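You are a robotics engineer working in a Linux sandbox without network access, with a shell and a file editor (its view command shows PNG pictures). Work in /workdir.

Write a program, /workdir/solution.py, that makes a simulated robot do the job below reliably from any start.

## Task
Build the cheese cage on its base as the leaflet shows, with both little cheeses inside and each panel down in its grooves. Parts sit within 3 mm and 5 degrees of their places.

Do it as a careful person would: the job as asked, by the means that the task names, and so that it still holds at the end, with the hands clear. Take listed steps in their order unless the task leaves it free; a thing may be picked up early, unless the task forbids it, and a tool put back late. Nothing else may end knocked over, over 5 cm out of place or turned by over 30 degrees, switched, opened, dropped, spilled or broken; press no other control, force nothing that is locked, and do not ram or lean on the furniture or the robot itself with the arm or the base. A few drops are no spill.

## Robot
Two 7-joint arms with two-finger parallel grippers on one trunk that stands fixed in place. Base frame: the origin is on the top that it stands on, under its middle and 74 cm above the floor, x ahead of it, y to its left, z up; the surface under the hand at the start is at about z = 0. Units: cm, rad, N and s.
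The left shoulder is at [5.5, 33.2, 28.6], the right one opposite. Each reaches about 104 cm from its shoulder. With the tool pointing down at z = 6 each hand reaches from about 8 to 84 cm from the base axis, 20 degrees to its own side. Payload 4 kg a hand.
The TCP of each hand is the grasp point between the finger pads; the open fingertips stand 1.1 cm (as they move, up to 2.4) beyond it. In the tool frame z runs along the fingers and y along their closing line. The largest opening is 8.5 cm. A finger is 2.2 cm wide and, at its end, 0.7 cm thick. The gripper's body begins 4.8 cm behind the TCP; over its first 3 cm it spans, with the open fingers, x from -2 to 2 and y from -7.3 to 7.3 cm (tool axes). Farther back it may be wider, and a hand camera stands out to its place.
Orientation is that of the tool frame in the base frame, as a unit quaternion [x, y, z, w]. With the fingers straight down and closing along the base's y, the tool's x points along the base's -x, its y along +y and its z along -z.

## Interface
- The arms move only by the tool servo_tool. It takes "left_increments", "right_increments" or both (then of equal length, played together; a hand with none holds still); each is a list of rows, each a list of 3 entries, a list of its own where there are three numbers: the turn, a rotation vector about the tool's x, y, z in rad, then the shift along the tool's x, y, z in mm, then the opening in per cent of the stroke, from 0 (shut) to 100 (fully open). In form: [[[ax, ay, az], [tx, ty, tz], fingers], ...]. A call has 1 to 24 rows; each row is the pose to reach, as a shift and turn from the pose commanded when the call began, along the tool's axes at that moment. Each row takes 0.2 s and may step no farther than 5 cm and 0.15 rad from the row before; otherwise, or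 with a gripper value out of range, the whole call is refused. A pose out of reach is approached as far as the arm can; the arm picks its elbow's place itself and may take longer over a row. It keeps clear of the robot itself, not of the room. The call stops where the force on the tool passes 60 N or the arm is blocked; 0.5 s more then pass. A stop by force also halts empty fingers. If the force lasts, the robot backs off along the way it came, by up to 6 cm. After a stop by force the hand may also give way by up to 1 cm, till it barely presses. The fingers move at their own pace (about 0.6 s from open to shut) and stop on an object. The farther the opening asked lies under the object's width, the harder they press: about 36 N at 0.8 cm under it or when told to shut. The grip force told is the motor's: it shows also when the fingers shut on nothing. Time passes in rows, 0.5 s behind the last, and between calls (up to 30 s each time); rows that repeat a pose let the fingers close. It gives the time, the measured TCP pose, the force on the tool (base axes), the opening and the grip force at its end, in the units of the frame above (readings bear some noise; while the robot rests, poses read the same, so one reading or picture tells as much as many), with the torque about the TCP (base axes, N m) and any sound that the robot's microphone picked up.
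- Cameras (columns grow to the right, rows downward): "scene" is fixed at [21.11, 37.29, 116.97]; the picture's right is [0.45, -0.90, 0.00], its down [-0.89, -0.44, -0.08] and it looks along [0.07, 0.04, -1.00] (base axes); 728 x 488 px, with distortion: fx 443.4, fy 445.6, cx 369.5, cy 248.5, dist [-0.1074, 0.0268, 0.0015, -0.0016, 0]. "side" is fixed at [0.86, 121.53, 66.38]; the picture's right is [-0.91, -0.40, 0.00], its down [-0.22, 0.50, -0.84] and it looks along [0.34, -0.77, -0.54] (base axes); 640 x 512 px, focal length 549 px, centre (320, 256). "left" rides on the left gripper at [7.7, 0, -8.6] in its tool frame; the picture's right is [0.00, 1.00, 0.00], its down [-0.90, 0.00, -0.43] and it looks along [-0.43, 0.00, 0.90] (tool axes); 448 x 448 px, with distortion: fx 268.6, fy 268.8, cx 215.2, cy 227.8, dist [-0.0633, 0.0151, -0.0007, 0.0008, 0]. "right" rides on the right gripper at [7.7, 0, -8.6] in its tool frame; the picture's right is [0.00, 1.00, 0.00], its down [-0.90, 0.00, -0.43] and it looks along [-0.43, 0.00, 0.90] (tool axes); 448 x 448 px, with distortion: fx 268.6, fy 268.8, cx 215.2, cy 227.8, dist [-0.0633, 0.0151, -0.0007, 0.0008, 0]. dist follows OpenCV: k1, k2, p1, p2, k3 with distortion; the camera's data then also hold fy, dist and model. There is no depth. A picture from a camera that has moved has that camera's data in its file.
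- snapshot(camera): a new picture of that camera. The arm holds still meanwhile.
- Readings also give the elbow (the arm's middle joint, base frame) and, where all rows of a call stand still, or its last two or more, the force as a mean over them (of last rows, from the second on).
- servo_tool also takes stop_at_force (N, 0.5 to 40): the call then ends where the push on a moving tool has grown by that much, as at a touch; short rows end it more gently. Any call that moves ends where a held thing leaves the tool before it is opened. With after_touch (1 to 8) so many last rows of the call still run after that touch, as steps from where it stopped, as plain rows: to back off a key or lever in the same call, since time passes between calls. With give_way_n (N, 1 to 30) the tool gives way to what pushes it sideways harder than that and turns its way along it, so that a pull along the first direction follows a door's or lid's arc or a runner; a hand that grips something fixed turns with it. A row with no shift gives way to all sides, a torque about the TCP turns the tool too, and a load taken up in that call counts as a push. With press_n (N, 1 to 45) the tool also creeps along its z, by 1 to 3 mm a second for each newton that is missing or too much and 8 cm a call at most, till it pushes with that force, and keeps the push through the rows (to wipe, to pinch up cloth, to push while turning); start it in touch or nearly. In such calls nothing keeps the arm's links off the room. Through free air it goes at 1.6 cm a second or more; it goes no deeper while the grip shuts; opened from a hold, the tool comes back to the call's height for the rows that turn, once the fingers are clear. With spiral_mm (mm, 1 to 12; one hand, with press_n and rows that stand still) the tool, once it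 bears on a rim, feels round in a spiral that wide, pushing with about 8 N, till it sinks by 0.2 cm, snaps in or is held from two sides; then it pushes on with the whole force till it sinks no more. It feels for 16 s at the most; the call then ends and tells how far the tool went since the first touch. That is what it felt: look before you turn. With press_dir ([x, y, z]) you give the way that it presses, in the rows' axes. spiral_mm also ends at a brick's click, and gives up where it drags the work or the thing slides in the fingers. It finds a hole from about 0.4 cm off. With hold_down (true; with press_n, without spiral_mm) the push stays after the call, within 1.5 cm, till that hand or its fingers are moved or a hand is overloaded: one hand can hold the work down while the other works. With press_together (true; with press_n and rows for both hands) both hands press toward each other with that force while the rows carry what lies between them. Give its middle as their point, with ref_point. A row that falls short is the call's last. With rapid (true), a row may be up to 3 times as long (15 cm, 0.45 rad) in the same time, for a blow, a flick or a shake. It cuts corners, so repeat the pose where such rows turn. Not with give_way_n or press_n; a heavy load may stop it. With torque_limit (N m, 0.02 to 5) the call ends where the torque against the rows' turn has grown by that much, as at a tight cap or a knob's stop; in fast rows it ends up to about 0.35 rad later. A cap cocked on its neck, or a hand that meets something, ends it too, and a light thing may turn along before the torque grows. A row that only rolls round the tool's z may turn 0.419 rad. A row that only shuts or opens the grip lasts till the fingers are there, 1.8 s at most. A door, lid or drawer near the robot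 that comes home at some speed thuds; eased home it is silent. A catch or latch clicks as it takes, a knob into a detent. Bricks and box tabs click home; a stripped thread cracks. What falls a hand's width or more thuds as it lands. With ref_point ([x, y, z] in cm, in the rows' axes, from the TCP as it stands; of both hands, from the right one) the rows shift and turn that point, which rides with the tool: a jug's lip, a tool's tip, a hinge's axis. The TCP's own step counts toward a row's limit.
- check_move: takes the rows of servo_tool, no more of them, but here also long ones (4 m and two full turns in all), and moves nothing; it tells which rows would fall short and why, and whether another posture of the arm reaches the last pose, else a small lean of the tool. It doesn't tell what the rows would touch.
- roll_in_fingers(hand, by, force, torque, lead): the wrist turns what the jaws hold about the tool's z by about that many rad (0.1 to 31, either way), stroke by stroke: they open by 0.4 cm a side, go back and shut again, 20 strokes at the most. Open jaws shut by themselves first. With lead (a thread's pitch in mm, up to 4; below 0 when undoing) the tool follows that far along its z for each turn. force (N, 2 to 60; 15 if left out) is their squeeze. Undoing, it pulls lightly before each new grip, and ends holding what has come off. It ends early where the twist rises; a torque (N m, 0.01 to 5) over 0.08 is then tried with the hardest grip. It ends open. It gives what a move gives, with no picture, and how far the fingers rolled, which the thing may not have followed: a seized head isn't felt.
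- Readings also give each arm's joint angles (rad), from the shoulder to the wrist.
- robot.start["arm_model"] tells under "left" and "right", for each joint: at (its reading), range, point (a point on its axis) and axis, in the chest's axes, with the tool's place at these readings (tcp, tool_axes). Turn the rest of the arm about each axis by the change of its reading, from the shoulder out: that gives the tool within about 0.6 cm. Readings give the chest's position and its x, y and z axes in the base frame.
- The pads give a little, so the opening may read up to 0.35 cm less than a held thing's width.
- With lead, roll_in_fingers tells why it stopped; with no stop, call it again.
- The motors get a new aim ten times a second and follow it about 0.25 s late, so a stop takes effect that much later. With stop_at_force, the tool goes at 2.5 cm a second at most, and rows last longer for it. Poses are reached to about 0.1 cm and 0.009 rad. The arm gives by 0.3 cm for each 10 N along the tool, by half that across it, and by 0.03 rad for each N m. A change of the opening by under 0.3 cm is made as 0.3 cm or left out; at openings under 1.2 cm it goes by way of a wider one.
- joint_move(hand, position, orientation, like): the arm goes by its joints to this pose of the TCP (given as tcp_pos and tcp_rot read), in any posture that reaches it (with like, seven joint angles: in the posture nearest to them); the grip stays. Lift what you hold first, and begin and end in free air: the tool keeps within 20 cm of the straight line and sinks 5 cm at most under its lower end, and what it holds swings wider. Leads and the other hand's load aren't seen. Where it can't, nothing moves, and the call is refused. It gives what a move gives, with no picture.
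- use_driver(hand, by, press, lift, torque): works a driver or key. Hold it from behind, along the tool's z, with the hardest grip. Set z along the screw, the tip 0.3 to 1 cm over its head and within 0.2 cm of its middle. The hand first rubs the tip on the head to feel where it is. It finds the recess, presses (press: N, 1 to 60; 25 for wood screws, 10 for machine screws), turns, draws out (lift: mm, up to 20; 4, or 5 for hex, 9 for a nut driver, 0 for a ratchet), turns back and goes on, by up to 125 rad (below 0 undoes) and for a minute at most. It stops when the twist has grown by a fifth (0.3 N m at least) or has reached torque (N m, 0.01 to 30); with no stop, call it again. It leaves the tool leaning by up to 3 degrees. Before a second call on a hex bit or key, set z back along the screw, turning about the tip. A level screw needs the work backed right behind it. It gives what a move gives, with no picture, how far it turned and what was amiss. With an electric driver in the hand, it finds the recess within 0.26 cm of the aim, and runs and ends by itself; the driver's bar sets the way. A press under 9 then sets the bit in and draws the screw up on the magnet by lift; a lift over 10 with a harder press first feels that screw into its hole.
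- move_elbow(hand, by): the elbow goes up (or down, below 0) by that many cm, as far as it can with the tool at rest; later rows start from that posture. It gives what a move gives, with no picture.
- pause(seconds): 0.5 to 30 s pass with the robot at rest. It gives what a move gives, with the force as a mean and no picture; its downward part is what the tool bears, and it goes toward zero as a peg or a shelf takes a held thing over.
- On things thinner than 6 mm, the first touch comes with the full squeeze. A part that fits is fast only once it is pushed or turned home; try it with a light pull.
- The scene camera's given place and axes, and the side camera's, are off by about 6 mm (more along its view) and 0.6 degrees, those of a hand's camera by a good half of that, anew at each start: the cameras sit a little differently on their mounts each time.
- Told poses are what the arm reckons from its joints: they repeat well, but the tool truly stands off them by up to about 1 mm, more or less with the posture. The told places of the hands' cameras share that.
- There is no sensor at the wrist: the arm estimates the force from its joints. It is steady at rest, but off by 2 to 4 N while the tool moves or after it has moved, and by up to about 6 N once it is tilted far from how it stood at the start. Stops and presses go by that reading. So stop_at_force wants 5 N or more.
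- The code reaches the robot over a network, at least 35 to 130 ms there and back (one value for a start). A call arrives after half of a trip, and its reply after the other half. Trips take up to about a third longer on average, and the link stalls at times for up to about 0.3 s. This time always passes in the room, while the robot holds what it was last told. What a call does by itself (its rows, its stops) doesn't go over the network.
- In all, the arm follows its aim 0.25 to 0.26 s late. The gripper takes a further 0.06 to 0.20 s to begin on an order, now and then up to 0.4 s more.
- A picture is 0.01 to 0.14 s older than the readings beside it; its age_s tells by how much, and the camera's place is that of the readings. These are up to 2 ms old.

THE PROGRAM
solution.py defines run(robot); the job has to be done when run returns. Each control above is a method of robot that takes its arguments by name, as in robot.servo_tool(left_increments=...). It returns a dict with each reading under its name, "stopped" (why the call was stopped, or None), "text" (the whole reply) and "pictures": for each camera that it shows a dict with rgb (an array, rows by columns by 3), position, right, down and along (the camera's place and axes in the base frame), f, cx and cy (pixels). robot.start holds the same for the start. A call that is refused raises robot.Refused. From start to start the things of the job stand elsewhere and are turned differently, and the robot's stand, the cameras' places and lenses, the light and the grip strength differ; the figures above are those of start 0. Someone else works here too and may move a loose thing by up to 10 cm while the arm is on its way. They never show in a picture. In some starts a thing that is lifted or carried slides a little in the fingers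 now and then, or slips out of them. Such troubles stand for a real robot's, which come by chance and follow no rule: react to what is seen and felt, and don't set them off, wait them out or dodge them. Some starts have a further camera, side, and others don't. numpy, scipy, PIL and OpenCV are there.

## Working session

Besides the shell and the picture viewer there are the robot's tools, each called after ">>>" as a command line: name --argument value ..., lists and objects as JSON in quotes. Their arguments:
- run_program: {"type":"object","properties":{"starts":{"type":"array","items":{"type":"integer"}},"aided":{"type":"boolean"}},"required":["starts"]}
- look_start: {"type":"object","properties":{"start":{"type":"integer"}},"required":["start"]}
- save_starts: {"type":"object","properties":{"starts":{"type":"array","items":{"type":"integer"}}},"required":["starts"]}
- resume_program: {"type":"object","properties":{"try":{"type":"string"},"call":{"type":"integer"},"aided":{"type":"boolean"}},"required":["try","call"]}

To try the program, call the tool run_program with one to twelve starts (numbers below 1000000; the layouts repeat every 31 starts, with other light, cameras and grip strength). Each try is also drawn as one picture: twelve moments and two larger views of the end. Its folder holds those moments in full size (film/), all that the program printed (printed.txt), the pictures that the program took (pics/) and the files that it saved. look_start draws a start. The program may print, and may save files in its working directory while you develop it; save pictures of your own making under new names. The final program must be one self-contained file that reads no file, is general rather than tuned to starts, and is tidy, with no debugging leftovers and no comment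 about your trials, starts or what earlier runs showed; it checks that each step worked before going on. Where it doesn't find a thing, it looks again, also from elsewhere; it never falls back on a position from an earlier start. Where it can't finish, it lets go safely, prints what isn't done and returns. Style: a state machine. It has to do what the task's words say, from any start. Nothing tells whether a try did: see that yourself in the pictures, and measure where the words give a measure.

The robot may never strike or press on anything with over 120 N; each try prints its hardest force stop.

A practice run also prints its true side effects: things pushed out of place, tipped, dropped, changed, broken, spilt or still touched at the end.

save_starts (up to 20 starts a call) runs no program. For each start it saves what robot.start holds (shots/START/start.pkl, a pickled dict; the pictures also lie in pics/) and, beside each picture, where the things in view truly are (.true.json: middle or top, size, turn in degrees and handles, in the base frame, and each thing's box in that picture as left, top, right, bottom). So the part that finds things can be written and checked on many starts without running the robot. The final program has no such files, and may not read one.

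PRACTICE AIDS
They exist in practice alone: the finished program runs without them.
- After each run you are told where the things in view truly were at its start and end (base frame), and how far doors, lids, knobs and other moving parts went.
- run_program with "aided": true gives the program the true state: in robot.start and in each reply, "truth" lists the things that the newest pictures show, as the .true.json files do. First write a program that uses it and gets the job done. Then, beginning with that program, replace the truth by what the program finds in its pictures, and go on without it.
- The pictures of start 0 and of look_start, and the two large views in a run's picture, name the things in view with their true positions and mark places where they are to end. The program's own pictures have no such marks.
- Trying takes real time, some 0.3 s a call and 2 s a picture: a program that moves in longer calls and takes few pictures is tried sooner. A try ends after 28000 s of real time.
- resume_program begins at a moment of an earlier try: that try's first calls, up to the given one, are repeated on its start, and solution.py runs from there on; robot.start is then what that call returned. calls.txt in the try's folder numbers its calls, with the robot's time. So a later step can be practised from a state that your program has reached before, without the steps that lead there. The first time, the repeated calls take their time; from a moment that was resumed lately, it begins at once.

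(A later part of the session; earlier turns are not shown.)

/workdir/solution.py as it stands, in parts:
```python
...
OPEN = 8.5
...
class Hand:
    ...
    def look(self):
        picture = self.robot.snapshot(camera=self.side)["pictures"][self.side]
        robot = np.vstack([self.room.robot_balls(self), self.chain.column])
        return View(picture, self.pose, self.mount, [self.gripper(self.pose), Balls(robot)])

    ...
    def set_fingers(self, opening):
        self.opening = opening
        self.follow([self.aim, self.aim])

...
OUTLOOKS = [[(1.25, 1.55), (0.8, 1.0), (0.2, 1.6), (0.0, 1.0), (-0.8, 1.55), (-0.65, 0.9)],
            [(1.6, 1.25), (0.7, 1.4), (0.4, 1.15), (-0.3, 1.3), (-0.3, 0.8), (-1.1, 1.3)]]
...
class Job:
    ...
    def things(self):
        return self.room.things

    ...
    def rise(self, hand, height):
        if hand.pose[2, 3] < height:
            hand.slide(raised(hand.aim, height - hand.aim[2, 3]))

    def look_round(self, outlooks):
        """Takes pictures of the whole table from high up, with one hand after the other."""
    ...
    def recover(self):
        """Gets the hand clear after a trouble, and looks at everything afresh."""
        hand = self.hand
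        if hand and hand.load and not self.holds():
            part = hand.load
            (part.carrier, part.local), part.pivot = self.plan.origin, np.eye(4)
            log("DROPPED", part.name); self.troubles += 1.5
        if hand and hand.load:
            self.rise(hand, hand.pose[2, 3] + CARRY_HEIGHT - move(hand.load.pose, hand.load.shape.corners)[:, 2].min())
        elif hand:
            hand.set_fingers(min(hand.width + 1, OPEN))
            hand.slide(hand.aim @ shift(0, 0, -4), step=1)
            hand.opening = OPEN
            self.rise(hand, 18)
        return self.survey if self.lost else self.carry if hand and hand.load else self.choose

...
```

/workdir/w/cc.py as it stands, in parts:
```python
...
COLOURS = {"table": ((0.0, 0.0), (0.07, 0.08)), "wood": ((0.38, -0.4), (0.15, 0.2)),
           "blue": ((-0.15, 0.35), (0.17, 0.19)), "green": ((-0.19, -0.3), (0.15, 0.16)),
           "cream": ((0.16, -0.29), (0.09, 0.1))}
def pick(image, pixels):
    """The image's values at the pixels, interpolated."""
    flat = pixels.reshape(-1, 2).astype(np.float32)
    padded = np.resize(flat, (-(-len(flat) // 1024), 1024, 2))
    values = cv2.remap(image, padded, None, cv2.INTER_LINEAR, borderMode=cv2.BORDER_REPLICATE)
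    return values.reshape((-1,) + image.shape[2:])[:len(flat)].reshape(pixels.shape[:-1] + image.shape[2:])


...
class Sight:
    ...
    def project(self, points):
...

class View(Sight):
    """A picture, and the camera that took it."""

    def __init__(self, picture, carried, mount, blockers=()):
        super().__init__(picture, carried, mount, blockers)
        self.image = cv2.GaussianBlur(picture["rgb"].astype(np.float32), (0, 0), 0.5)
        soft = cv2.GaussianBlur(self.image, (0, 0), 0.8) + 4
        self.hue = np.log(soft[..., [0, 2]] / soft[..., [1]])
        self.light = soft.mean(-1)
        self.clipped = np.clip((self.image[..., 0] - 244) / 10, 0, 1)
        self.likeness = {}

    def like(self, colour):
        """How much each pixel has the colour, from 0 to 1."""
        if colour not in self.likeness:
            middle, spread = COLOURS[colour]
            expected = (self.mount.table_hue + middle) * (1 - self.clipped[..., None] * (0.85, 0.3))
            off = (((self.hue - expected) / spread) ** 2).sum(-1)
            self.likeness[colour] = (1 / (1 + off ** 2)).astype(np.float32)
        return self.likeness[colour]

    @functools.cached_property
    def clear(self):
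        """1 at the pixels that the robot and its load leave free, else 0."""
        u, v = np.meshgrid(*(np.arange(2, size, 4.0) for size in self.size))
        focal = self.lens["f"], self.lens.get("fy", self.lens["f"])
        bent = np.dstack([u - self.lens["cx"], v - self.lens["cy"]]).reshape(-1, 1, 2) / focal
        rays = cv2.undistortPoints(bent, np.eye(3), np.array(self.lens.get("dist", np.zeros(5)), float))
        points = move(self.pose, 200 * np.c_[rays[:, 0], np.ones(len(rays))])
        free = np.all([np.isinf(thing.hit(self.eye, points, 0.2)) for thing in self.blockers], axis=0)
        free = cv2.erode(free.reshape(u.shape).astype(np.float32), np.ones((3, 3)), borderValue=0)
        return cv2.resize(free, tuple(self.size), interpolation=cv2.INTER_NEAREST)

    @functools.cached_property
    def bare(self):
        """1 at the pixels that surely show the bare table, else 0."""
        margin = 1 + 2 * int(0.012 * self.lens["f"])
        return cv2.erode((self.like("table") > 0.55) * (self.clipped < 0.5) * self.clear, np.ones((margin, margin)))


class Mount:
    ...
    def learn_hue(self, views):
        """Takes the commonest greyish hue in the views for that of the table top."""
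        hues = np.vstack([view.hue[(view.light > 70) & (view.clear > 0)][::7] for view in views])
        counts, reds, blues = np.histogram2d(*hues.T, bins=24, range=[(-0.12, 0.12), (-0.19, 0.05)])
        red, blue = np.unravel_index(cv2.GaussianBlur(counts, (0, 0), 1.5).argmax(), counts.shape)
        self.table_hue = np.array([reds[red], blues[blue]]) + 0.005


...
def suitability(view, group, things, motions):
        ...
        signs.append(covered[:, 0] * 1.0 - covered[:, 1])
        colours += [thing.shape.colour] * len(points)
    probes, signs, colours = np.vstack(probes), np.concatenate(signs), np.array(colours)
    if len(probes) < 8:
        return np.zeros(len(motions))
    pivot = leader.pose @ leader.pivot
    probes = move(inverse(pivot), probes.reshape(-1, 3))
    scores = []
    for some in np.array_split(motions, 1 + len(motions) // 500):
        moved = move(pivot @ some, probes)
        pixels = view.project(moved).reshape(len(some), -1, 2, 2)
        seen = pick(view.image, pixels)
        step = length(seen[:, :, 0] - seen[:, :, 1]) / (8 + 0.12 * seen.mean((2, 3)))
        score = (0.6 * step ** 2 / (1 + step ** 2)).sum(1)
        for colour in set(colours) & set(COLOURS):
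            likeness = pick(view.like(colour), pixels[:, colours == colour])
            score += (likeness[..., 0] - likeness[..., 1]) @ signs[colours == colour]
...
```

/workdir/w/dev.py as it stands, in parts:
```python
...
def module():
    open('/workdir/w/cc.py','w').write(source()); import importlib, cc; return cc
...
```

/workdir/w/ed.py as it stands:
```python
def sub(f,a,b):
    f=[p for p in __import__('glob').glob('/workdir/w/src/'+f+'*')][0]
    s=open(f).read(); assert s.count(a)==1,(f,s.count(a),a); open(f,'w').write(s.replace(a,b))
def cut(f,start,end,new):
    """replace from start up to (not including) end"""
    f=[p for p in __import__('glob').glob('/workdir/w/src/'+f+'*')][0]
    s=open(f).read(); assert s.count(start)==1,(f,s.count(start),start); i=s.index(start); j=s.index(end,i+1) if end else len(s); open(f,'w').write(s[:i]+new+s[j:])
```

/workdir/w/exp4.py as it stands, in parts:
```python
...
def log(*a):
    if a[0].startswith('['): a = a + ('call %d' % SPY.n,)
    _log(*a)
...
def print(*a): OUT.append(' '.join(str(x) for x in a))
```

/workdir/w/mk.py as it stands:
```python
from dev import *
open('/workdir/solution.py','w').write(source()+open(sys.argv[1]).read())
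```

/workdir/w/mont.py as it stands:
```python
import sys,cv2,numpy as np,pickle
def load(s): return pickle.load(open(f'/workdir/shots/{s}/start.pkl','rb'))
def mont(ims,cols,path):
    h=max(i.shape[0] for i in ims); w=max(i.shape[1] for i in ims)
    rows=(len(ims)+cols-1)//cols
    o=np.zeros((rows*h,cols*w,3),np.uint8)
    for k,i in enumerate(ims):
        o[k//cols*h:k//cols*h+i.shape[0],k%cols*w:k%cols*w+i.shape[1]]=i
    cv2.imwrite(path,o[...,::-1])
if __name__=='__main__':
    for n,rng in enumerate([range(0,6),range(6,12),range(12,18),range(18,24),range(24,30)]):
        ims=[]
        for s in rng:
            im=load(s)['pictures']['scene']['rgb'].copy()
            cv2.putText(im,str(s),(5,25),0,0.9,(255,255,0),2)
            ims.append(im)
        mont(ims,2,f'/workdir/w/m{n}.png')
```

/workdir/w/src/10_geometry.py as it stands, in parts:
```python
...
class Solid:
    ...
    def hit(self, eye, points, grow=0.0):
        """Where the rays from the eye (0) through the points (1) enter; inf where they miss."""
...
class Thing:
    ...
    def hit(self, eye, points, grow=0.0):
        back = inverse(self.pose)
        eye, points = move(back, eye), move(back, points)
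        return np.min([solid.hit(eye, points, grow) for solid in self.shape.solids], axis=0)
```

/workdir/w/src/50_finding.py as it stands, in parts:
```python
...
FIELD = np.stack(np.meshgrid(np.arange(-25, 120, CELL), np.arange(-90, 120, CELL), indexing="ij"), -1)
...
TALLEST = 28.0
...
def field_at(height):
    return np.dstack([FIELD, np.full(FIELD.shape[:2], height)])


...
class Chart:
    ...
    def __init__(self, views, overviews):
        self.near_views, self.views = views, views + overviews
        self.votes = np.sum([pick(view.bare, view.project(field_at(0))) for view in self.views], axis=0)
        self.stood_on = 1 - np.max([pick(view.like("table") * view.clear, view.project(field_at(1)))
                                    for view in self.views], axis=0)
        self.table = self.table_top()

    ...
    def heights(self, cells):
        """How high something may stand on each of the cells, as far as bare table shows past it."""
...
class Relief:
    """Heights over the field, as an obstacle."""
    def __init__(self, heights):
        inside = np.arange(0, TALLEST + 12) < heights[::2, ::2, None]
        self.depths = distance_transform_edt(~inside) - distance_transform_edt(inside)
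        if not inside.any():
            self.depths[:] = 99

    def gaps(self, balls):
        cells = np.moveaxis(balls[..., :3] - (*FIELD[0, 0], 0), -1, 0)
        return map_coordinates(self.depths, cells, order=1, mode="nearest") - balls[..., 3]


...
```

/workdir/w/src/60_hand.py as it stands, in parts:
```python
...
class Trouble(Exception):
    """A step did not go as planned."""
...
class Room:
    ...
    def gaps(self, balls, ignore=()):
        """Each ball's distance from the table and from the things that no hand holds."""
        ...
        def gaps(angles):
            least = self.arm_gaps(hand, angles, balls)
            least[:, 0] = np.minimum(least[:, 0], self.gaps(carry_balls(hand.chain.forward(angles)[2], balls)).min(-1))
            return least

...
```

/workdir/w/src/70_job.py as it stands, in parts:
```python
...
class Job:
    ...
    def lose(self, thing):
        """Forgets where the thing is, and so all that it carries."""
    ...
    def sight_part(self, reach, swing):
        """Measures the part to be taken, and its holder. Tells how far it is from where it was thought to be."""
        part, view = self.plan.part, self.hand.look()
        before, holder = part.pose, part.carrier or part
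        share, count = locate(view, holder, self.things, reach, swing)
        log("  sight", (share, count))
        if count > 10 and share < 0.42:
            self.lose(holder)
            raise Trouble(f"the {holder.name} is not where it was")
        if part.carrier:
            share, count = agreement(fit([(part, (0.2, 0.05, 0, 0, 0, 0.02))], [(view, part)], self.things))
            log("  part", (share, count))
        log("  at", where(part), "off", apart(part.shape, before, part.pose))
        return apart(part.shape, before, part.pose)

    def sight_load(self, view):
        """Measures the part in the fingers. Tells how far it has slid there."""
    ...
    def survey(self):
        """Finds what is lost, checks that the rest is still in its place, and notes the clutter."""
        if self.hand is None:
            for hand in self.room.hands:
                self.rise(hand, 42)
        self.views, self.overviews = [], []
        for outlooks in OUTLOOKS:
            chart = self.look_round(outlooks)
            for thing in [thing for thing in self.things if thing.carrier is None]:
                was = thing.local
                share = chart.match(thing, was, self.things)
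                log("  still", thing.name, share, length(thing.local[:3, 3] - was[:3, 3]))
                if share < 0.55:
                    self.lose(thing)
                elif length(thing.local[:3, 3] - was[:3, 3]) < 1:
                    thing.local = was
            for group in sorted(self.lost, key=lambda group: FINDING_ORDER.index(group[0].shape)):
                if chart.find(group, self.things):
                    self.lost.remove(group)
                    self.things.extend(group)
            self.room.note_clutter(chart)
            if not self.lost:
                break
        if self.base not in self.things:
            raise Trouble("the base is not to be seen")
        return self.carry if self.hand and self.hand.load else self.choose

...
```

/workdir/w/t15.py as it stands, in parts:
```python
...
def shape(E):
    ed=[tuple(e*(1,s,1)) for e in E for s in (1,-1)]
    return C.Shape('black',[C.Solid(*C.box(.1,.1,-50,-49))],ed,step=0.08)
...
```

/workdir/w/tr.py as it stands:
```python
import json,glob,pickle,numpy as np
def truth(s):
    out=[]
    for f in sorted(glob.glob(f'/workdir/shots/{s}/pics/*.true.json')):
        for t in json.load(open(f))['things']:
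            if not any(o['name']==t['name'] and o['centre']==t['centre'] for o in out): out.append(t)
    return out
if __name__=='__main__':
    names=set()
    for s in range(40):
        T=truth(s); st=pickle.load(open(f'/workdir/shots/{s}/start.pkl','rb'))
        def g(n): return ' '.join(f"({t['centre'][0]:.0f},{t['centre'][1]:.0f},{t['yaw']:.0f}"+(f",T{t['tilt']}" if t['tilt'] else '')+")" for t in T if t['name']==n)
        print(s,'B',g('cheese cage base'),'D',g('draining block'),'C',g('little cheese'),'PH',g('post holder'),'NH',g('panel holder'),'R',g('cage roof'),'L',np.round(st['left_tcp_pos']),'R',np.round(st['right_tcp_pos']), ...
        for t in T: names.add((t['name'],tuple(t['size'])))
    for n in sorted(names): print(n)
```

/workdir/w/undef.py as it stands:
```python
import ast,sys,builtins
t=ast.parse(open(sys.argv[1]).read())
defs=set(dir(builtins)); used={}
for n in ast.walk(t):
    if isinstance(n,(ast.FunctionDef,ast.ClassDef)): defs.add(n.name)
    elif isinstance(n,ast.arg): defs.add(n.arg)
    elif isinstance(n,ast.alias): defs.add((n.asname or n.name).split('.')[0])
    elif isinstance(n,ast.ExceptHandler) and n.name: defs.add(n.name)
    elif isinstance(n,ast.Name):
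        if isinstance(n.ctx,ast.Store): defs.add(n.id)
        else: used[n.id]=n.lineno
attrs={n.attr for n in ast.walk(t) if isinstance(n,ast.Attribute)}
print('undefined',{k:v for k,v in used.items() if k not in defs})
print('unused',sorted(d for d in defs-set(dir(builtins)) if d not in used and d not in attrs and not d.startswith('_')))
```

```bash
cd /workdir/runs; grep -n "left the tool\|DROPPED\|has left" 01[2-5]_*/log.txt 01[2-5]_*/printed.txt 00[3-9]_*/printed.txt | cut -c1-200; cat 015_start124/printed.txt | cut -c1-600
```

```text
012_start124/log.txt:347:   !! call 593 joint_move stopped (left hand): the held thing left the tool; the commanded pose is now the measured one
012_start124/log.txt:349:survey: the left arm stopped (left hand): the held thing left the tool; the commanded pose is now the measured one
015_start124/log.txt:133:   !! call 154 joint_move stopped (left hand): the held thing left the tool; the commanded pose is now the measured one
015_start124/log.txt:135:carry: the left arm stopped (left hand): the held thing left the tool; the commanded pose is now the measured one
015_start124/log.txt:137:DROPPED post
015_start124/printed.txt:1:placed 4 misses 0 slips 0.54 cpu 21 | !! call 154 joint_move stopped (left hand): the held thing left the tool; the commanded pose is now the measur | !! call 154 heard: thu
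placed 4 misses 0 slips 0.54 cpu 21 | !! call 154 joint_move stopped (left hand): the held thing left the tool; the commanded pose is now the measur | !! call 154 heard: thud | carry: the left arm stopped (left hand): the held thing left the tool; the commanded pose is now the measured  | DROPPED post | ?? call 159 grooved post [32.0, 53.6, 5.9] -176.0 0 err [-2.19  5.11 -0.85] | grasp: the fingers missed the post | grasp: the fingers missed the post
```

```bash
cd /workdir/w; cat > e1.py <<'E'
from ed import *
sub('70','''            log("DROPPED", part.name); self.troubles += 1.5
''','''            log("DROPPED", part.name)
            self.things.remove(part); hand.opening = OPEN; hand.set_fingers(OPEN); self.rise(hand, 25); hand.look()
            self.views, self.overviews = [], []
            self.look_round(OUTLOOKS[0]); return None
''')
E
python3 e1.py; python3 mk.py exp4.py; python3 undef.py ../solution.py
```

```text
undefined {}
unused ['BLOCK_TOP', 'CHEESE_RADIUS', 'CHEESE_TOP', 'POST_HALF', 'sys']
```

>>> run_program --starts '[129,130,131,132,133,134,135,136,137,138,139,140]' --aided true

```text
start 129: the program ran to its end; ended at 775 s after 360 calls; force stops 0; side effects: none; picture: runs/016_start129/film.png
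truly, at the start (base frame, cm): cheese cage base middle [34.9, 1.2, 1.6], turned -180.0 degrees; grooved post middle [16.2, -13.6, 6.6], turned -30.0 degrees; grooved post middle [21.4, -16.6, 6.6], turned -30.0 degrees; grooved post middle [26.6, -19.6, 6.6], turned -30.0 degrees; grooved post middle [31.8, -22.6, 6.6], turned -30.0 degrees; draining block middle [44.0, -19.0, 0.9], turned -177.0 degrees; little cheese middle [70.2, -0.4, 1.1], turned 92.0 degrees; little cheese middle [93.2, 0.0, 1.5], turned -60.0 degrees; long gauze panel middle [69.2, -23.5, 5.6], turned 60.0 degrees; long gauze panel middle [65.4, -21.3, 5.6], turned 60.0 degrees; short gauze panel middle [61.5, -19.1, 5.6], turned 60.0 degrees; short gauze panel middle [57.7, -16.9, 5.6], turned 60.0 degrees; cage roof middle [11.2, 17.6, 2.7], turned -4.0 degrees; leaflet middle [54.7, 22.9, 13.3], turned -2.0 degrees; panel holder middle [63.4, -20.2, 1.1], turned 60.0 degrees; post holder middle [24.0, -18.1, 1.2], turned -30.0 degrees
truly, at the end (base frame, cm): cheese cage base middle [34.9, 1.2, 1.6], turned -180.0 degrees; grooved post middle [42.4, 6.7, 6.8], turned -179.0 degrees; grooved post middle [27.4, 6.6, 6.8], turned -89.0 degrees; grooved post middle [42.5, -4.2, 6.8], turned 91.0 degrees; grooved post middle [27.5, -4.4, 6.8], turned 0.0 degrees; draining block middle [34.9, 1.3, 3.5], turned -179.0 degrees; little cheese middle [37.9, 1.2, 4.9], turned 154.0 degrees; little cheese middle [31.9, 1.2, 4.9], turned -120.0 degrees; long gauze panel middle [34.8, 6.6, 7.6], turned -180.0 degrees; long gauze panel middle [35.1, -4.3, 7.6], turned -180.0 degrees; short gauze panel middle [27.5, 1.1, 7.6], turned 91.0 degrees; short gauze panel middle [42.5, 1.2, 7.6], turned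 91.0 degrees; cage roof middle [34.9, 1.1, 14.2], turned 0.0 degrees; leaflet middle [15.0, 58.1, 13.3], turned 180.0 degrees
placed 12 misses 0 slips  cpu 89 |

start 130: the program ran to its end; ended at 872 s after 378 calls; force stops 0; side effects: none; picture: runs/016_start130/film.png
truly, at the start (base frame, cm): cheese cage base middle [29.6, 30.1, 1.6], turned -171.0 degrees; grooved post middle [24.4, 61.7, 6.6], turned -90.0 degrees; grooved post middle [24.4, 55.7, 6.6], turned -90.0 degrees; grooved post middle [24.4, 49.7, 6.6], turned -90.0 degrees; grooved post middle [24.3, 43.7, 6.6], turned -90.0 degrees; draining block middle [34.1, 59.7, 0.9], turned -86.0 degrees; little cheese middle [13.4, 9.2, 1.1], turned -44.0 degrees; little cheese middle [26.5, -17.5, 1.5], turned 24.0 degrees; long gauze panel middle [28.4, 2.4, 5.6], turned 0.0 degrees; long gauze panel middle [28.4, 6.8, 5.6], turned 0.0 degrees; short gauze panel middle [28.5, 11.2, 5.6], turned 0.0 degrees; short gauze panel middle [28.5, 15.6, 5.6], turned 0.0 degrees; cage roof middle [55.9, 56.6, 2.7], turned -77.0 degrees; panel holder middle [28.5, 9.0, 1.1], turned 0.0 degrees; small beech board middle [29.0, -8.4, 0.4], turned -75.0 degrees; post holder middle [24.4, 52.7, 1.2], turned -90.0 degrees
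truly, at the end (base frame, cm): cheese cage base middle [29.6, 30.1, 1.6], turned -171.0 degrees; grooved post middle [36.2, 36.7, 6.8], turned -171.0 degrees; grooved post middle [37.9, 25.9, 6.8], turned 99.0 degrees; grooved post middle [23.1, 23.5, 6.8], turned 9.0 degrees; grooved post middle [21.4, 34.4, 6.8], turned -81.0 degrees; draining block middle [29.6, 30.1, 3.5], turned 9.0 degrees; little cheese middle [26.7, 29.7, 4.9], turned -11.0 degrees; long gauze panel middle [28.9, 35.5, 7.6], turned 9.0 degrees; long gauze panel middle [30.6, 24.7, 7.6], turned 9.0 degrees; short gauze panel middle [37.1, 31.3, 7.6], turned 99.0 degrees; short gauze panel middle [22.3, 28.9, 7.6], turned 99.0 degrees; cage roof middle [29.7, 30.1, 14.2], turned -171.0 degrees
placed 12 misses 0 slips 0.34 cpu 100 |

start 131: the program ran to its end; ended at 834 s after 403 calls; force stops 0; side effects: none; picture: runs/016_start131/film.png
truly, at the start (base frame, cm): cheese cage base middle [41.5, 4.0, 1.6], turned -23.0 degrees; grooved post middle [16.0, -13.6, 6.6], turned 3.0 degrees; grooved post middle [22.0, -13.3, 6.6], turned 3.0 degrees; grooved post middle [28.0, -13.0, 6.6], turned 3.0 degrees; grooved post middle [34.0, -12.7, 6.6], turned 3.0 degrees; draining block middle [14.6, -2.0, 0.9], turned -161.0 degrees; little cheese middle [70.4, -25.7, 1.1], turned 69.0 degrees; little cheese middle [92.4, -0.3, 1.6], turned 52.0 degrees; long gauze panel middle [73.6, -4.1, 5.6], turned 88.0 degrees; long gauze panel middle [69.2, -4.0, 5.6], turned 88.0 degrees; short gauze panel middle [64.8, -3.8, 5.6], turned 88.0 degrees; short gauze panel middle [60.4, -3.6, 5.6], turned 88.0 degrees; cage roof middle [15.6, 15.9, 2.7], turned 24.0 degrees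; leaflet middle [58.0, 27.3, 13.3], turned 1.0 degrees; post holder middle [25.0, -13.1, 1.2], turned 3.0 degrees; panel holder middle [67.0, -3.9, 1.1], turned 88.0 degrees
truly, at the end (base frame, cm): cheese cage base middle [41.5, 4.0, 1.6], turned -23.0 degrees; grooved post middle [46.2, -4.0, 6.8], turned 67.0 degrees; grooved post middle [50.5, 6.2, 6.8], turned 157.0 degrees; grooved post middle [36.8, 12.0, 6.8], turned -112.0 degrees; grooved post middle [32.4, 1.9, 6.8], turned -23.0 degrees; draining block middle [41.5, 4.0, 3.5], turned 157.0 degrees; little cheese middle [44.1, 2.9, 4.9], turned 121.0 degrees; little cheese middle [38.7, 5.1, 4.9], turned 75.0 degrees; long gauze panel middle [43.6, 9.1, 7.6], turned 157.0 degrees; long gauze panel middle [39.3, -0.9, 7.6], turned 157.0 degrees; short gauze panel middle [34.7, 7.0, 7.6], turned 67.0 degrees; short gauze panel middle [48.3, 1.2, 7.6], turned 67.0 degrees; cage roof middle [41.5, 4.1, 14.2], turned -23.0 degrees; leaflet middle [15.0, 58.1, 13.3], turned 180.0 degrees
placed 12 misses 1 slips 0.34 0.41 cpu 97 |

start 132: the program ran to its end; ended at 834 s after 390 calls; force stops 0; side effects: none; picture: runs/016_start132/film.png
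truly, at the start (base frame, cm): cheese cage base middle [30.3, 45.1, 1.6], turned -85.0 degrees; grooved post middle [3.8, 76.3, 6.6], turned -69.0 degrees; grooved post middle [6.0, 70.7, 6.6], turned -69.0 degrees; grooved post middle [8.2, 65.1, 6.6], turned -69.0 degrees; grooved post middle [10.4, 59.5, 6.6], turned -69.0 degrees; draining block middle [29.2, 73.9, 0.9], turned -85.0 degrees; little cheese middle [38.1, 28.5, 1.1], turned 16.0 degrees; little cheese middle [24.6, -4.6, 1.1], turned 137.0 degrees; long gauze panel middle [24.0, 16.8, 5.6], turned -3.0 degrees; long gauze panel middle [24.2, 21.2, 5.6], turned -3.0 degrees; short gauze panel middle [24.5, 25.6, 5.6], turned -3.0 degrees; short gauze panel middle [24.7, 29.9, 5.6], turned -3.0 degrees; cage roof middle [53.7, 71.2, 2.7], turned -156.0 degrees; leaflet middle [54.7, 31.2, 13.3], turned -89.0 degrees; oak stave middle [26.3, -14.3, 5.2], turned -90.0 degrees; oak stave middle [21.5, -14.3, 5.2], turned -90.0 degrees
truly, at the end (base frame, cm): cheese cage base middle [30.3, 45.1, 1.6], turned -85.0 degrees; grooved post middle [25.5, 37.1, 6.8], turned 5.0 degrees; grooved post middle [36.4, 38.2, 6.8], turned 95.0 degrees; grooved post middle [35.1, 53.1, 6.8], turned -174.0 degrees; grooved post middle [24.1, 52.0, 6.8], turned -85.0 degrees; draining block middle [30.3, 45.1, 3.5], turned -85.0 degrees; little cheese middle [30.0, 47.9, 4.9], turned -39.0 degrees; little cheese middle [30.6, 42.3, 4.9], turned -157.0 degrees; long gauze panel middle [24.8, 44.6, 7.6], turned 96.0 degrees; long gauze panel middle [35.8, 45.7, 7.6], turned 95.0 degrees; short gauze panel middle [29.5, 52.6, 7.6], turned 5.0 degrees; short gauze panel middle [30.9, 37.7, 7.6], turned 6.0 degrees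; cage roof middle [30.4, 45.1, 14.2], turned -85.0 degrees; post holder middle [7.1, 67.9, 1.2], turned -69.0 degrees
placed 12 misses 1 slips 0.40 0.66 cpu 96 |

start 133: the program did not end by itself; ended at 76 s after 36 calls; force stops 0; side effects: none; picture: runs/016_start133/film.png
truly, at the start (base frame, cm): cheese cage base middle [27.2, 46.3, 1.6], turned -87.0 degrees; grooved post middle [12.0, 72.2, 6.6], turned -93.0 degrees; grooved post middle [11.7, 66.2, 6.6], turned -93.0 degrees; grooved post middle [11.4, 60.2, 6.6], turned -93.0 degrees; grooved post middle [11.1, 54.2, 6.6], turned -93.0 degrees; draining block middle [26.8, 68.4, 0.9], turned 71.0 degrees; little cheese middle [39.2, 13.1, 1.1], turned -169.0 degrees; little cheese middle [29.1, 5.5, 1.1], turned 129.0 degrees; long gauze panel middle [21.8, 17.3, 5.6], turned -1.0 degrees; long gauze panel middle [21.8, 21.7, 5.6], turned -1.0 degrees; short gauze panel middle [21.9, 26.1, 5.6], turned -1.0 degrees; short gauze panel middle [21.9, 30.5, 5.6], turned -1.0 degrees; cage roof middle [55.0, 77.1, 2.7], turned -79.0 degrees; leaflet middle [52.1, 42.2, 13.3], turned -92.0 degrees; oak stave middle [26.3, -14.3, 5.2], turned -90.0 degrees; oak stave middle [21.5, -14.3, 5.2], turned -90.0 degrees
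truly, at the end (base frame, cm): cheese cage base middle [27.2, 46.3, 1.6], turned -87.0 degrees; grooved post middle [12.0, 72.2, 6.6], turned -93.0 degrees; grooved post middle [11.7, 66.2, 6.6], turned -93.0 degrees; grooved post middle [11.4, 60.2, 6.6], turned -93.0 degrees; grooved post middle [11.1, 54.2, 6.6], turned -93.0 degrees; draining block middle [26.8, 68.4, 0.9], turned 71.0 degrees; little cheese middle [39.2, 13.1, 1.1], turned -169.0 degrees; little cheese middle [29.1, 5.5, 1.1], turned 129.0 degrees; long gauze panel middle [21.8, 17.3, 5.6], turned -1.0 degrees; long gauze panel middle [21.8, 21.7, 5.6], turned -1.0 degrees; short gauze panel middle [21.9, 26.1, 5.6], turned -1.0 degrees; short gauze panel middle [21.9, 30.5, 5.6], turned -1.0 degrees; cage roof middle [55.0, 77.1, 2.7], turned -79.0 degrees; post holder middle [11.6, 63.2, 1.2], turned -93.0 degrees

start 134: the program ran to its end; ended at 823 s after 363 calls; force stops 0; side effects: none; picture: runs/016_start134/film.png
truly, at the start (base frame, cm): cheese cage base middle [44.0, -5.1, 1.6], turned -5.0 degrees; grooved post middle [11.1, -16.9, 6.6], turned -1.0 degrees; grooved post middle [17.1, -17.0, 6.6], turned -1.0 degrees; grooved post middle [23.1, -17.1, 6.6], turned -1.0 degrees; grooved post middle [29.1, -17.1, 6.6], turned -1.0 degrees; draining block middle [17.0, -5.0, 0.9], turned 10.0 degrees; little cheese middle [91.4, -18.9, 1.6], turned -8.0 degrees; little cheese middle [61.8, -29.9, 1.1], turned 16.0 degrees; long gauze panel middle [72.6, 2.1, 5.6], turned 97.0 degrees; long gauze panel middle [68.2, 1.6, 5.6], turned 97.0 degrees; short gauze panel middle [63.8, 1.1, 5.6], turned 97.0 degrees; short gauze panel middle [59.4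, 0.5, 5.6], turned 97.0 degrees; cage roof middle [17.2, 14.3, 2.7], turned 7.0 degrees; leaflet middle [58.3, 28.8, 13.3], turned 11.0 degrees; post holder middle [20.1, -17.0, 1.2], turned -1.0 degrees; panel holder middle [66.0, 1.3, 1.1], turned 97.0 degrees
truly, at the end (base frame, cm): cheese cage base middle [44.0, -5.1, 1.6], turned -5.0 degrees; grooved post middle [52.0, -0.4, 6.8], turned 175.0 degrees; grooved post middle [37.0, 1.0, 6.8], turned -95.0 degrees; grooved post middle [51.0, -11.3, 6.8], turned 85.0 degrees; grooved post middle [36.0, -9.9, 6.8], turned -5.0 degrees; draining block middle [44.0, -5.1, 3.5], turned -5.0 degrees; little cheese middle [41.2, -4.8, 4.9], turned -105.0 degrees; little cheese middle [46.9, -5.4, 4.9], turned 11.0 degrees; long gauze panel middle [43.6, -10.5, 7.6], turned 175.0 degrees; long gauze panel middle [44.5, 0.4, 7.6], turned -6.0 degrees; short gauze panel middle [36.6, -4.4, 7.6], turned 85.0 degrees; short gauze panel middle [51.5, -5.8, 7.6], turned 85.0 degrees; cage roof middle [44.1, -5.3, 14.2], turned -5.0 degrees; leaflet middle [15.0, 58.1, 13.3], turned 180.0 degrees
placed 12 misses 0 slips 0.42 0.52 cpu 94 |

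start 135: the simulator could not run this start; take another

start 136: the program ran to its end; ended at 764 s after 370 calls; force stops 0; side effects: none; picture: runs/016_start136/film.png
truly, at the start (base frame, cm): cheese cage base middle [29.0, 55.0, 1.6], turned 5.0 degrees; grooved post middle [0.5, 71.5, 6.6], turned -73.0 degrees; grooved post middle [2.3, 65.8, 6.6], turned -73.0 degrees; grooved post middle [4.1, 60.0, 6.6], turned -73.0 degrees; grooved post middle [5.8, 54.3, 6.6], turned -73.0 degrees; draining block middle [25.7, 84.5, 0.9], turned 164.0 degrees; little cheese middle [15.1, 4.9, 1.1], turned 101.0 degrees; little cheese middle [28.4, 9.3, 1.9], turned 95.0 degrees; long gauze panel middle [21.8, 26.2, 5.6], turned -24.0 degrees; long gauze panel middle [23.6, 30.2, 5.6], turned -24.0 degrees; short gauze panel middle [25.4, 34.2, 5.6], turned -24.0 degrees; short gauze panel middle [27.1, 38.2, 5.6], turned -24.0 degrees; cage roof middle [45.9, 78.6, 2.7], turned -9.0 degrees; leaflet middle [56.1, 44.1, 13.3], turned -87.0 degrees; small beech board middle [25.0, 10.4, 0.4], turned -91.0 degrees; oak stave middle [21.3, -9.3, 5.2], turned -90.0 degrees
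truly, at the end (base frame, cm): cheese cage base middle [29.0, 55.0, 1.6], turned 5.0 degrees; grooved post middle [36.0, 61.1, 6.8], turned -176.0 degrees; grooved post middle [21.1, 59.9, 6.8], turned -85.0 degrees; grooved post middle [36.9, 50.2, 6.8], turned 95.0 degrees; grooved post middle [22.0, 48.9, 6.8], turned 5.0 degrees; draining block middle [29.1, 55.1, 3.5], turned -175.0 degrees; little cheese middle [26.2, 54.8, 4.9], turned 100.0 degrees; long gauze panel middle [28.5, 60.5, 7.6], turned 5.0 degrees; long gauze panel middle [29.4, 49.6, 7.6], turned 5.0 degrees; short gauze panel middle [36.4, 55.6, 7.6], turned 95.0 degrees; short gauze panel middle [21.6, 54.3, 7.6], turned 95.0 degrees; cage roof middle [29.0, 55.1, 14.2], turned 5.0 degrees; post holder middle [3.2, 62.9, 1.2], turned -73.0 degrees
placed 12 misses 0 slips 0.40 cpu 92 |

start 137: the simulator could not run this start; take another

start 138: the program ran to its end; ended at 794 s after 370 calls; force stops 0; side effects: none; picture: runs/016_start138/film.png
truly, at the start (base frame, cm): cheese cage base middle [45.3, 2.0, 1.6], turned -100.0 degrees; grooved post middle [9.0, -16.8, 6.6], turned 1.0 degrees; grooved post middle [15.0, -16.7, 6.6], turned 1.0 degrees; grooved post middle [21.0, -16.7, 6.6], turned 1.0 degrees; grooved post middle [27.0, -16.6, 6.6], turned 1.0 degrees; draining block middle [20.9, -5.3, 0.9], turned -20.0 degrees; little cheese middle [82.4, -23.9, 1.1], turned -97.0 degrees; little cheese middle [66.0, 10.6, 1.1], turned 95.0 degrees; long gauze panel middle [71.8, -5.7, 5.6], turned 89.0 degrees; long gauze panel middle [67.4, -5.6, 5.6], turned 89.0 degrees; short gauze panel middle [63.0, -5.5, 5.6], turned 89.0 degrees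; short gauze panel middle [58.6, -5.4, 5.6], turned 89.0 degrees; cage roof middle [19.3, 13.2, 2.7], turned 20.0 degrees; panel holder middle [65.2, -5.5, 1.1], turned 89.0 degrees; leaflet middle [53.9, 27.0, 13.3], turned 0.0 degrees; post holder middle [18.0, -16.7, 1.2], turned 1.0 degrees
truly, at the end (base frame, cm): cheese cage base middle [45.3, 2.0, 1.6], turned -100.0 degrees; grooved post middle [52.0, 8.4, 6.8], turned 171.0 degrees; grooved post middle [41.2, 10.3, 6.8], turned -100.0 degrees; grooved post middle [49.5, -6.3, 6.8], turned 81.0 degrees; grooved post middle [38.7, -4.4, 6.8], turned -9.0 degrees; draining block middle [45.4, 2.0, 3.5], turned 80.0 degrees; little cheese middle [45.8, 4.7, 4.9], turned -36.0 degrees; little cheese middle [44.8, -0.9, 4.9], turned 85.0 degrees; long gauze panel middle [39.9, 2.9, 7.6], turned 80.0 degrees; long gauze panel middle [50.8, 1.1, 7.6], turned 80.0 degrees; short gauze panel middle [46.5, 9.3, 7.6], turned 170.0 degrees; short gauze panel middle [44.2, -5.4, 7.6], turned 170.0 degrees; cage roof middle [45.4, 2.1, 14.2], turned -98.0 degrees; leaflet middle [15.0, 58.1, 13.3], turned 180.0 degrees
placed 12 misses 0 slips 0.50 cpu 94 |

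start 139: the simulator could not run this start; take another

start 140: the program ran to its end; ended at 777 s after 355 calls; force stops 0; side effects: none; picture: runs/016_start140/film.png
truly, at the start (base frame, cm): cheese cage base middle [41.6, 46.2, 1.6], turned 94.0 degrees; grooved post middle [15.1, 70.6, 6.6], turned -78.0 degrees; grooved post middle [16.3, 64.7, 6.6], turned -78.0 degrees; grooved post middle [17.6, 58.8, 6.6], turned -78.0 degrees; grooved post middle [18.8, 53.0, 6.6], turned -78.0 degrees; draining block middle [30.9, 76.4, 0.9], turned 135.0 degrees; little cheese middle [17.7, 35.4, 1.1], turned 107.0 degrees; little cheese middle [16.6, 17.6, 1.1], turned -130.0 degrees; long gauze panel middle [38.2, 14.4, 5.6], turned 8.0 degrees; long gauze panel middle [37.5, 18.7, 5.6], turned 8.0 degrees; short gauze panel middle [36.9, 23.1, 5.6], turned 8.0 degrees; short gauze panel middle [36.3, 27.4, 5.6], turned 8.0 degrees; cage roof middle [51.6, 76.0, 2.7], turned 97.0 degrees; small beech board middle [24.0, 1.0, 0.4], turned -90.0 degrees; oak stave middle [31.3, -19.3, 5.2], turned -90.0 degrees; panel holder middle [37.2, 20.9, 1.1], turned 8.0 degrees
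truly, at the end (base frame, cm): cheese cage base middle [41.6, 46.2, 1.6], turned 94.0 degrees; grooved post middle [36.7, 38.3, 6.8], turned 4.0 degrees; grooved post middle [35.6, 53.3, 6.8], turned -86.0 degrees; grooved post middle [46.5, 54.0, 6.8], turned -176.0 degrees; grooved post middle [47.6, 39.1, 6.8], turned 94.0 degrees; draining block middle [41.6, 46.2, 3.5], turned 94.0 degrees; little cheese middle [41.4, 49.0, 4.9], turned -173.0 degrees; little cheese middle [41.9, 43.1, 4.9], turned -140.0 degrees; long gauze panel middle [36.2, 45.8, 7.6], turned 94.0 degrees; long gauze panel middle [47.0, 46.6, 7.6], turned 94.0 degrees; short gauze panel middle [41.1, 53.7, 7.6], turned -176.0 degrees; short gauze panel middle [42.1, 38.8, 7.6], turned 4.0 degrees; cage roof middle [41.7, 46.2, 14.2], turned 94.0 degrees
placed 12 misses 0 slips 0.37 cpu 91 |
```

```bash
cd /workdir/runs; ls 016_start133 016_start135 016_start133/pics 2>&1 | head -50; cat 016_start133/printed.txt | head; tail -5 016_start133/calls.txt; free -m; nproc; df -h /workdir | tail -1; du -sh /workdir/runs; cat /sys/fs/cgroup/memory.max /sys/fs/cgroup/memory.peak /sys/fs/cgroup/memory.events 2>&1
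```

```text
016_start133:
calls.txt
film
film.png
pics
printed.txt
solution.py

016_start133/pics:
000_left.json
000_left.png
000_right.json
000_right.png
000_scene.json
000_scene.png
000_side.json
000_side.png
008_scene.json
008_scene.png
011_left.json
011_left.png
013_left.json
013_left.png
016_left.json
016_left.png
018_left.json
018_left.png
021_left.json
021_left.png
023_left.json
023_left.png
024_scene.json
024_scene.png
030_right.json
030_right.png
032_right.json
032_right.png
035_right.json
035_right.png
037_right.json
037_right.png
040_right.json
040_right.png
042_right.json
042_right.png
043_scene.json
043_scene.png

016_start135:
pics
32 69.2 s joint_move
33 69.3 s snapshot
34 69.4 s snapshot
35 72.4 s joint_move
36 76.1 s joint_move
               total        used        free      shared  buff/cache   available
Mem:            3984         351        3388          13         471        3632
Swap:              0           0           0
2
/dev/vda        252G  3.5G   78G   5% /
1.8G	/workdir/runs
cat: /sys/fs/cgroup/memory.max: No such file or directory
cat: /sys/fs/cgroup/memory.peak: No such file or directory
cat: /sys/fs/cgroup/memory.events: No such file or directory
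```

```bash
dmesg 2>/dev/null | grep -i "oom\|killed" | tail; cd /workdir/runs; ls -la --time-style=full-iso 016_start1*/pics/000_left.png 016_start1*/calls.txt | awk '{print $7, $9}' | cut -c1-8,19-; ls -la 016_start135/pics 016_start137/pics 016_start139/pics | head -30
```

```text
00:00:00 016_start129/calls.txt
00:00:00 016_start129/pics/000_left.png
00:00:00 016_start130/calls.txt
00:00:00 016_start130/pics/000_left.png
00:00:00 016_start131/calls.txt
00:00:00 016_start131/pics/000_left.png
00:00:00 016_start132/calls.txt
00:00:00 016_start132/pics/000_left.png
00:00:00 016_start133/calls.txt
00:00:00 016_start133/pics/000_left.png
00:00:00 016_start134/calls.txt
00:00:00 016_start134/pics/000_left.png
00:00:00 016_start135/pics/000_left.png
00:00:00 016_start136/calls.txt
00:00:00 016_start136/pics/000_left.png
00:00:00 016_start137/pics/000_left.png
00:00:00 016_start138/calls.txt
00:00:00 016_start138/pics/000_left.png
00:00:00 016_start139/pics/000_left.png
00:00:00 016_start140/calls.txt
00:00:00 016_start140/pics/000_left.png
016_start135/pics:
total 6416
drwxr-xr-x 2 agent agent   4096 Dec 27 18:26 .
drwxr-xr-x 4 agent agent   4096 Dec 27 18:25 ..
-rw-r--r-- 1 agent agent    272 Jan  1  1970 000_left.json
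-rw-r--r-- 1 agent agent 289686 Jan  1  1970 000_left.png
-rw-r--r-- 1 agent agent    268 Jan  1  1970 000_right.json
-rw-r--r-- 1 agent agent 245708 Jan  1  1970 000_right.png
-rw-r--r-- 1 agent agent    272 Jan  1  1970 000_scene.json
-rw-r--r-- 1 agent agent 497584 Jan  1  1970 000_scene.png
-rw-r--r-- 1 agent agent    194 Jan  1  1970 000_side.json
-rw-r--r-- 1 agent agent 537820 Jan  1  1970 000_side.png
-rw-r--r-- 1 agent agent    272 Jan  1  1970 009_scene.json
-rw-r--r-- 1 agent agent 490791 Jan  1  1970 009_scene.png
-rw-r--r-- 1 agent agent    278 Jan  1  1970 012_left.json
-rw-r--r-- 1 agent agent 291072 Jan  1  1970 012_left.png
-rw-r--r-- 1 agent agent    277 Jan  1  1970 014_left.json
-rw-r--r-- 1 agent agent 307497 Jan  1  1970 014_left.png
-rw-r--r-- 1 agent agent    276 Jan  1  1970 017_left.json
-rw-r--r-- 1 agent agent 282701 Jan  1  1970 017_left.png
-rw-r--r-- 1 agent agent    275 Jan  1  1970 019_left.json
-rw-r--r-- 1 agent agent 286235 Jan  1  1970 019_left.png
-rw-r--r-- 1 agent agent    274 Jan  1  1970 022_left.json
-rw-r--r-- 1 agent agent 301994 Jan  1  1970 022_left.png
-rw-r--r-- 1 agent agent    277 Jan  1  1970 024_left.json
-rw-r--r-- 1 agent agent 302177 Jan  1  1970 024_left.png
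-rw-r--r-- 1 agent agent    272 Jan  1  1970 025_scene.json
-rw-r--r-- 1 agent agent 498449 Jan  1  1970 025_scene.png
-rw-r--r-- 1 agent agent    277 Jan  1  1970 031_right.json
-rw-r--r-- 1 agent agent 255331 Jan  1  1970 031_right.png
```

```bash
cd /workdir/w; cat > e1.py <<'E'
from ed import *
sub('40','''    values = cv2.remap(image, padded, None''','''    values = cv2.remap(np.float32(image), padded, None''')
cut('40','''class View(Sight):''','''    @functools.cached_property
    def clear(self):''','''class View(Sight):
    """A picture, and the camera that took it. Its maps are kept in half precision, to save memory."""

    def __init__(self, picture, carried, mount, blockers=()):
        super().__init__(picture, carried, mount, blockers)
        image = cv2.GaussianBlur(np.float32(picture["rgb"]), (0, 0), 0.5)
        soft = cv2.GaussianBlur(image, (0, 0), 0.8) + 4
        self.image, self.hue = np.float16(image), np.float16(np.log(soft[..., [0, 2]] / soft[..., [1]]))
        self.lit = soft.mean(-1) > 70
        self.clipped = np.float16(np.clip((image[..., 0] - 244) / 10, 0, 1))
        self.likeness = {}

    def like(self, colour):
        """How much each pixel has the colour, from 0 to 1."""
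        if colour not in self.likeness:
            middle, spread = COLOURS[colour]
            expected = (self.mount.table_hue + middle) * (1 - self.clipped[..., None] * (0.85, 0.3))
            off = (((self.hue - expected) / spread) ** 2).sum(-1)
            self.likeness[colour] = np.float16(1 / (1 + off ** 2))
        return self.likeness[colour]

''')
sub('40','''"""1 at the pixels that the robot and its load leave free, else 0."""''','''"""The pixels that the robot and its load leave free."""''')
sub('40','''        free = np.all([np.isinf(thing.hit(self.eye, points, 0.2)) for thing in self.blockers], axis=0)
        free = cv2.erode(free.reshape(u.shape).astype(np.float32), np.ones((3, 3)), borderValue=0)
        return cv2.resize(free, tuple(self.size), interpolation=cv2.INTER_NEAREST)
''','''        free = [np.all([np.isinf(thing.hit(self.eye, row, 0.2)) for thing in self.blockers], axis=0)
                for row in np.array_split(points, 8)]
        free = cv2.erode(np.uint8(np.concatenate(free).reshape(u.shape)), np.ones((3, 3)), borderValue=0)
        return cv2.resize(free, tuple(self.size), interpolation=cv2.INTER_NEAREST) > 0
''')
sub('40','''"""1 at the pixels that surely show the bare table, else 0."""''','''"""The pixels that surely show the bare table."""''')
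sub('40','''        return cv2.erode((self.like("table") > 0.55) * (self.clipped < 0.5) * self.clear, np.ones((margin, margin)))''',
'''        bare = (self.like("table") > 0.55) & (self.clipped < 0.5) & self.clear
        return cv2.erode(np.uint8(bare), np.ones((margin, margin))) > 0''')
sub('40','''np.vstack([view.hue[(view.light > 70) & (view.clear > 0)][::7] for view in views])''','''np.vstack([np.float32(view.hue[view.lit & view.clear][::7]) for view in views])''')
sub('40','''    for some in np.array_split(motions, 1 + len(motions) // 500):''','''    for some in np.array_split(motions, 1 + len(motions) * len(probes) // 100000):''')
sub('50','''        self.votes = np.sum([pick(view.bare, view.project(field_at(0))) for view in self.views], axis=0)''','''        self.votes = sum(pick(view.bare, view.project(field_at(0))) for view in self.views)''')
cut('50','''        inside = np.arange(0, TALLEST + 12)''','''    def gaps(self, balls):''','''        heights, levels = np.float32(heights[::2, ::2]), range(int(TALLEST) + 12)
        self.depths = np.empty(heights.shape + (len(levels),), np.float32)
        asides = [cv2.distanceTransform(np.uint8(heights <= z), cv2.DIST_L2, 5).clip(0, 99) for z in levels]
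        for z in levels:
            outside = np.min([np.hypot(asides[below], z - below) for below in range(z + 1)], axis=0)
            inside = cv2.distanceTransform(np.uint8(heights > z), cv2.DIST_L2, 5)
            self.depths[..., z] = outside - np.minimum(inside, np.maximum(heights - z, 0))

''')
sub('70','''            log("  part", (share, count))
''','''            log("  part", (share, count))
            if count > 25 and share < 0.42:
                self.lose(part)
                raise Trouble(f"a {part.name} is not in its holder")
''')
sub('70','''        if self.base not in self.things:
            raise Trouble("the base is not to be seen")''','''        self.views, self.overviews = [], []
        if self.base not in self.things:
            raise Trouble("the base is not to be seen")''')
E
python3 e1.py; python3 t23.py; cat > t24.py <<'E'
from dev import *
C=module()
from scipy.ndimage import distance_transform_edt as edt
h=np.zeros(C.FIELD.shape[:2]); h[50:80,60:100]=10; h[150:170,200:260]=28
r=C.Relief(h); inside=np.arange(0,40)<h[::2,::2,None]; o=edt(~inside)-edt(inside)
m=o<15; print(np.abs(r.depths-o)[m].max(), C.Relief(0*h).depths.min(), C.Relief(0*h+28).depths[70,100,::4])
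E
python3 t24.py
```

```text
import maxrss MB 83 now 82 cpu 0.8
loaded maxrss MB 140 now 113 cpu 0.8
views maxrss MB 165 now 161 cpu 2.6
chart maxrss MB 189 now 171 cpu 3.8
  find roof 0.84+0.87 [53.81 71.05  2.65] 24 t0
roof maxrss MB 228 now 195 cpu 5.0
  find draining block 0.82+0.83 [29.18 73.81  0.9 ] 95 t0
draining block maxrss MB 236 now 200 cpu 6.2
  find base 0.79+0.97 0.67+0.46 [30.31 45.09  1.29] 95 t0
base maxrss MB 244 now 206 cpu 7.7
  find post holder 0.78+0.75 0.78+0.88 [ 7.08 67.84  1.19] -68 t0
post holder maxrss MB 244 now 206 cpu 9.1
  find panel holder 0.76+0.72 0.76+0.45 0.76+0.90 0.76+0.46 [24.31 23.39  1.09] -3 t0
panel holder maxrss MB 244 now 206 cpu 13.9
  find cheese 0.80+0.88 0.73+0.83 [38.11 28.53  1.05] 0 t0
cheese maxrss MB 244 now 232 cpu 14.8
  find cheese 0.73+0.83 [24.44 -4.62  1.05] -0 t0
cheese maxrss MB 244 now 232 cpu 15.3
heights maxrss MB 244 now 232 cpu 15.5
relief maxrss MB 244 now 233 cpu 15.6
0.2728790862597794 99.0 [-28. -24. -20. -16. -12.  -8.  -4.   1.   5.   9.]
```

```bash
cd /workdir/w; python3 mk.py exp4.py; python3 undef.py ../solution.py; rm -rf ../runs/00[3-7]_* ../runs/016_start13[3579]; (while sleep 20; do free -m | awk '/Mem/{print $3}'; done > mem.txt 2>&1 &)
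```

```text
undefined {}
unused ['BLOCK_TOP', 'CHEESE_RADIUS', 'CHEESE_TOP', 'POST_HALF', 'sys']
```

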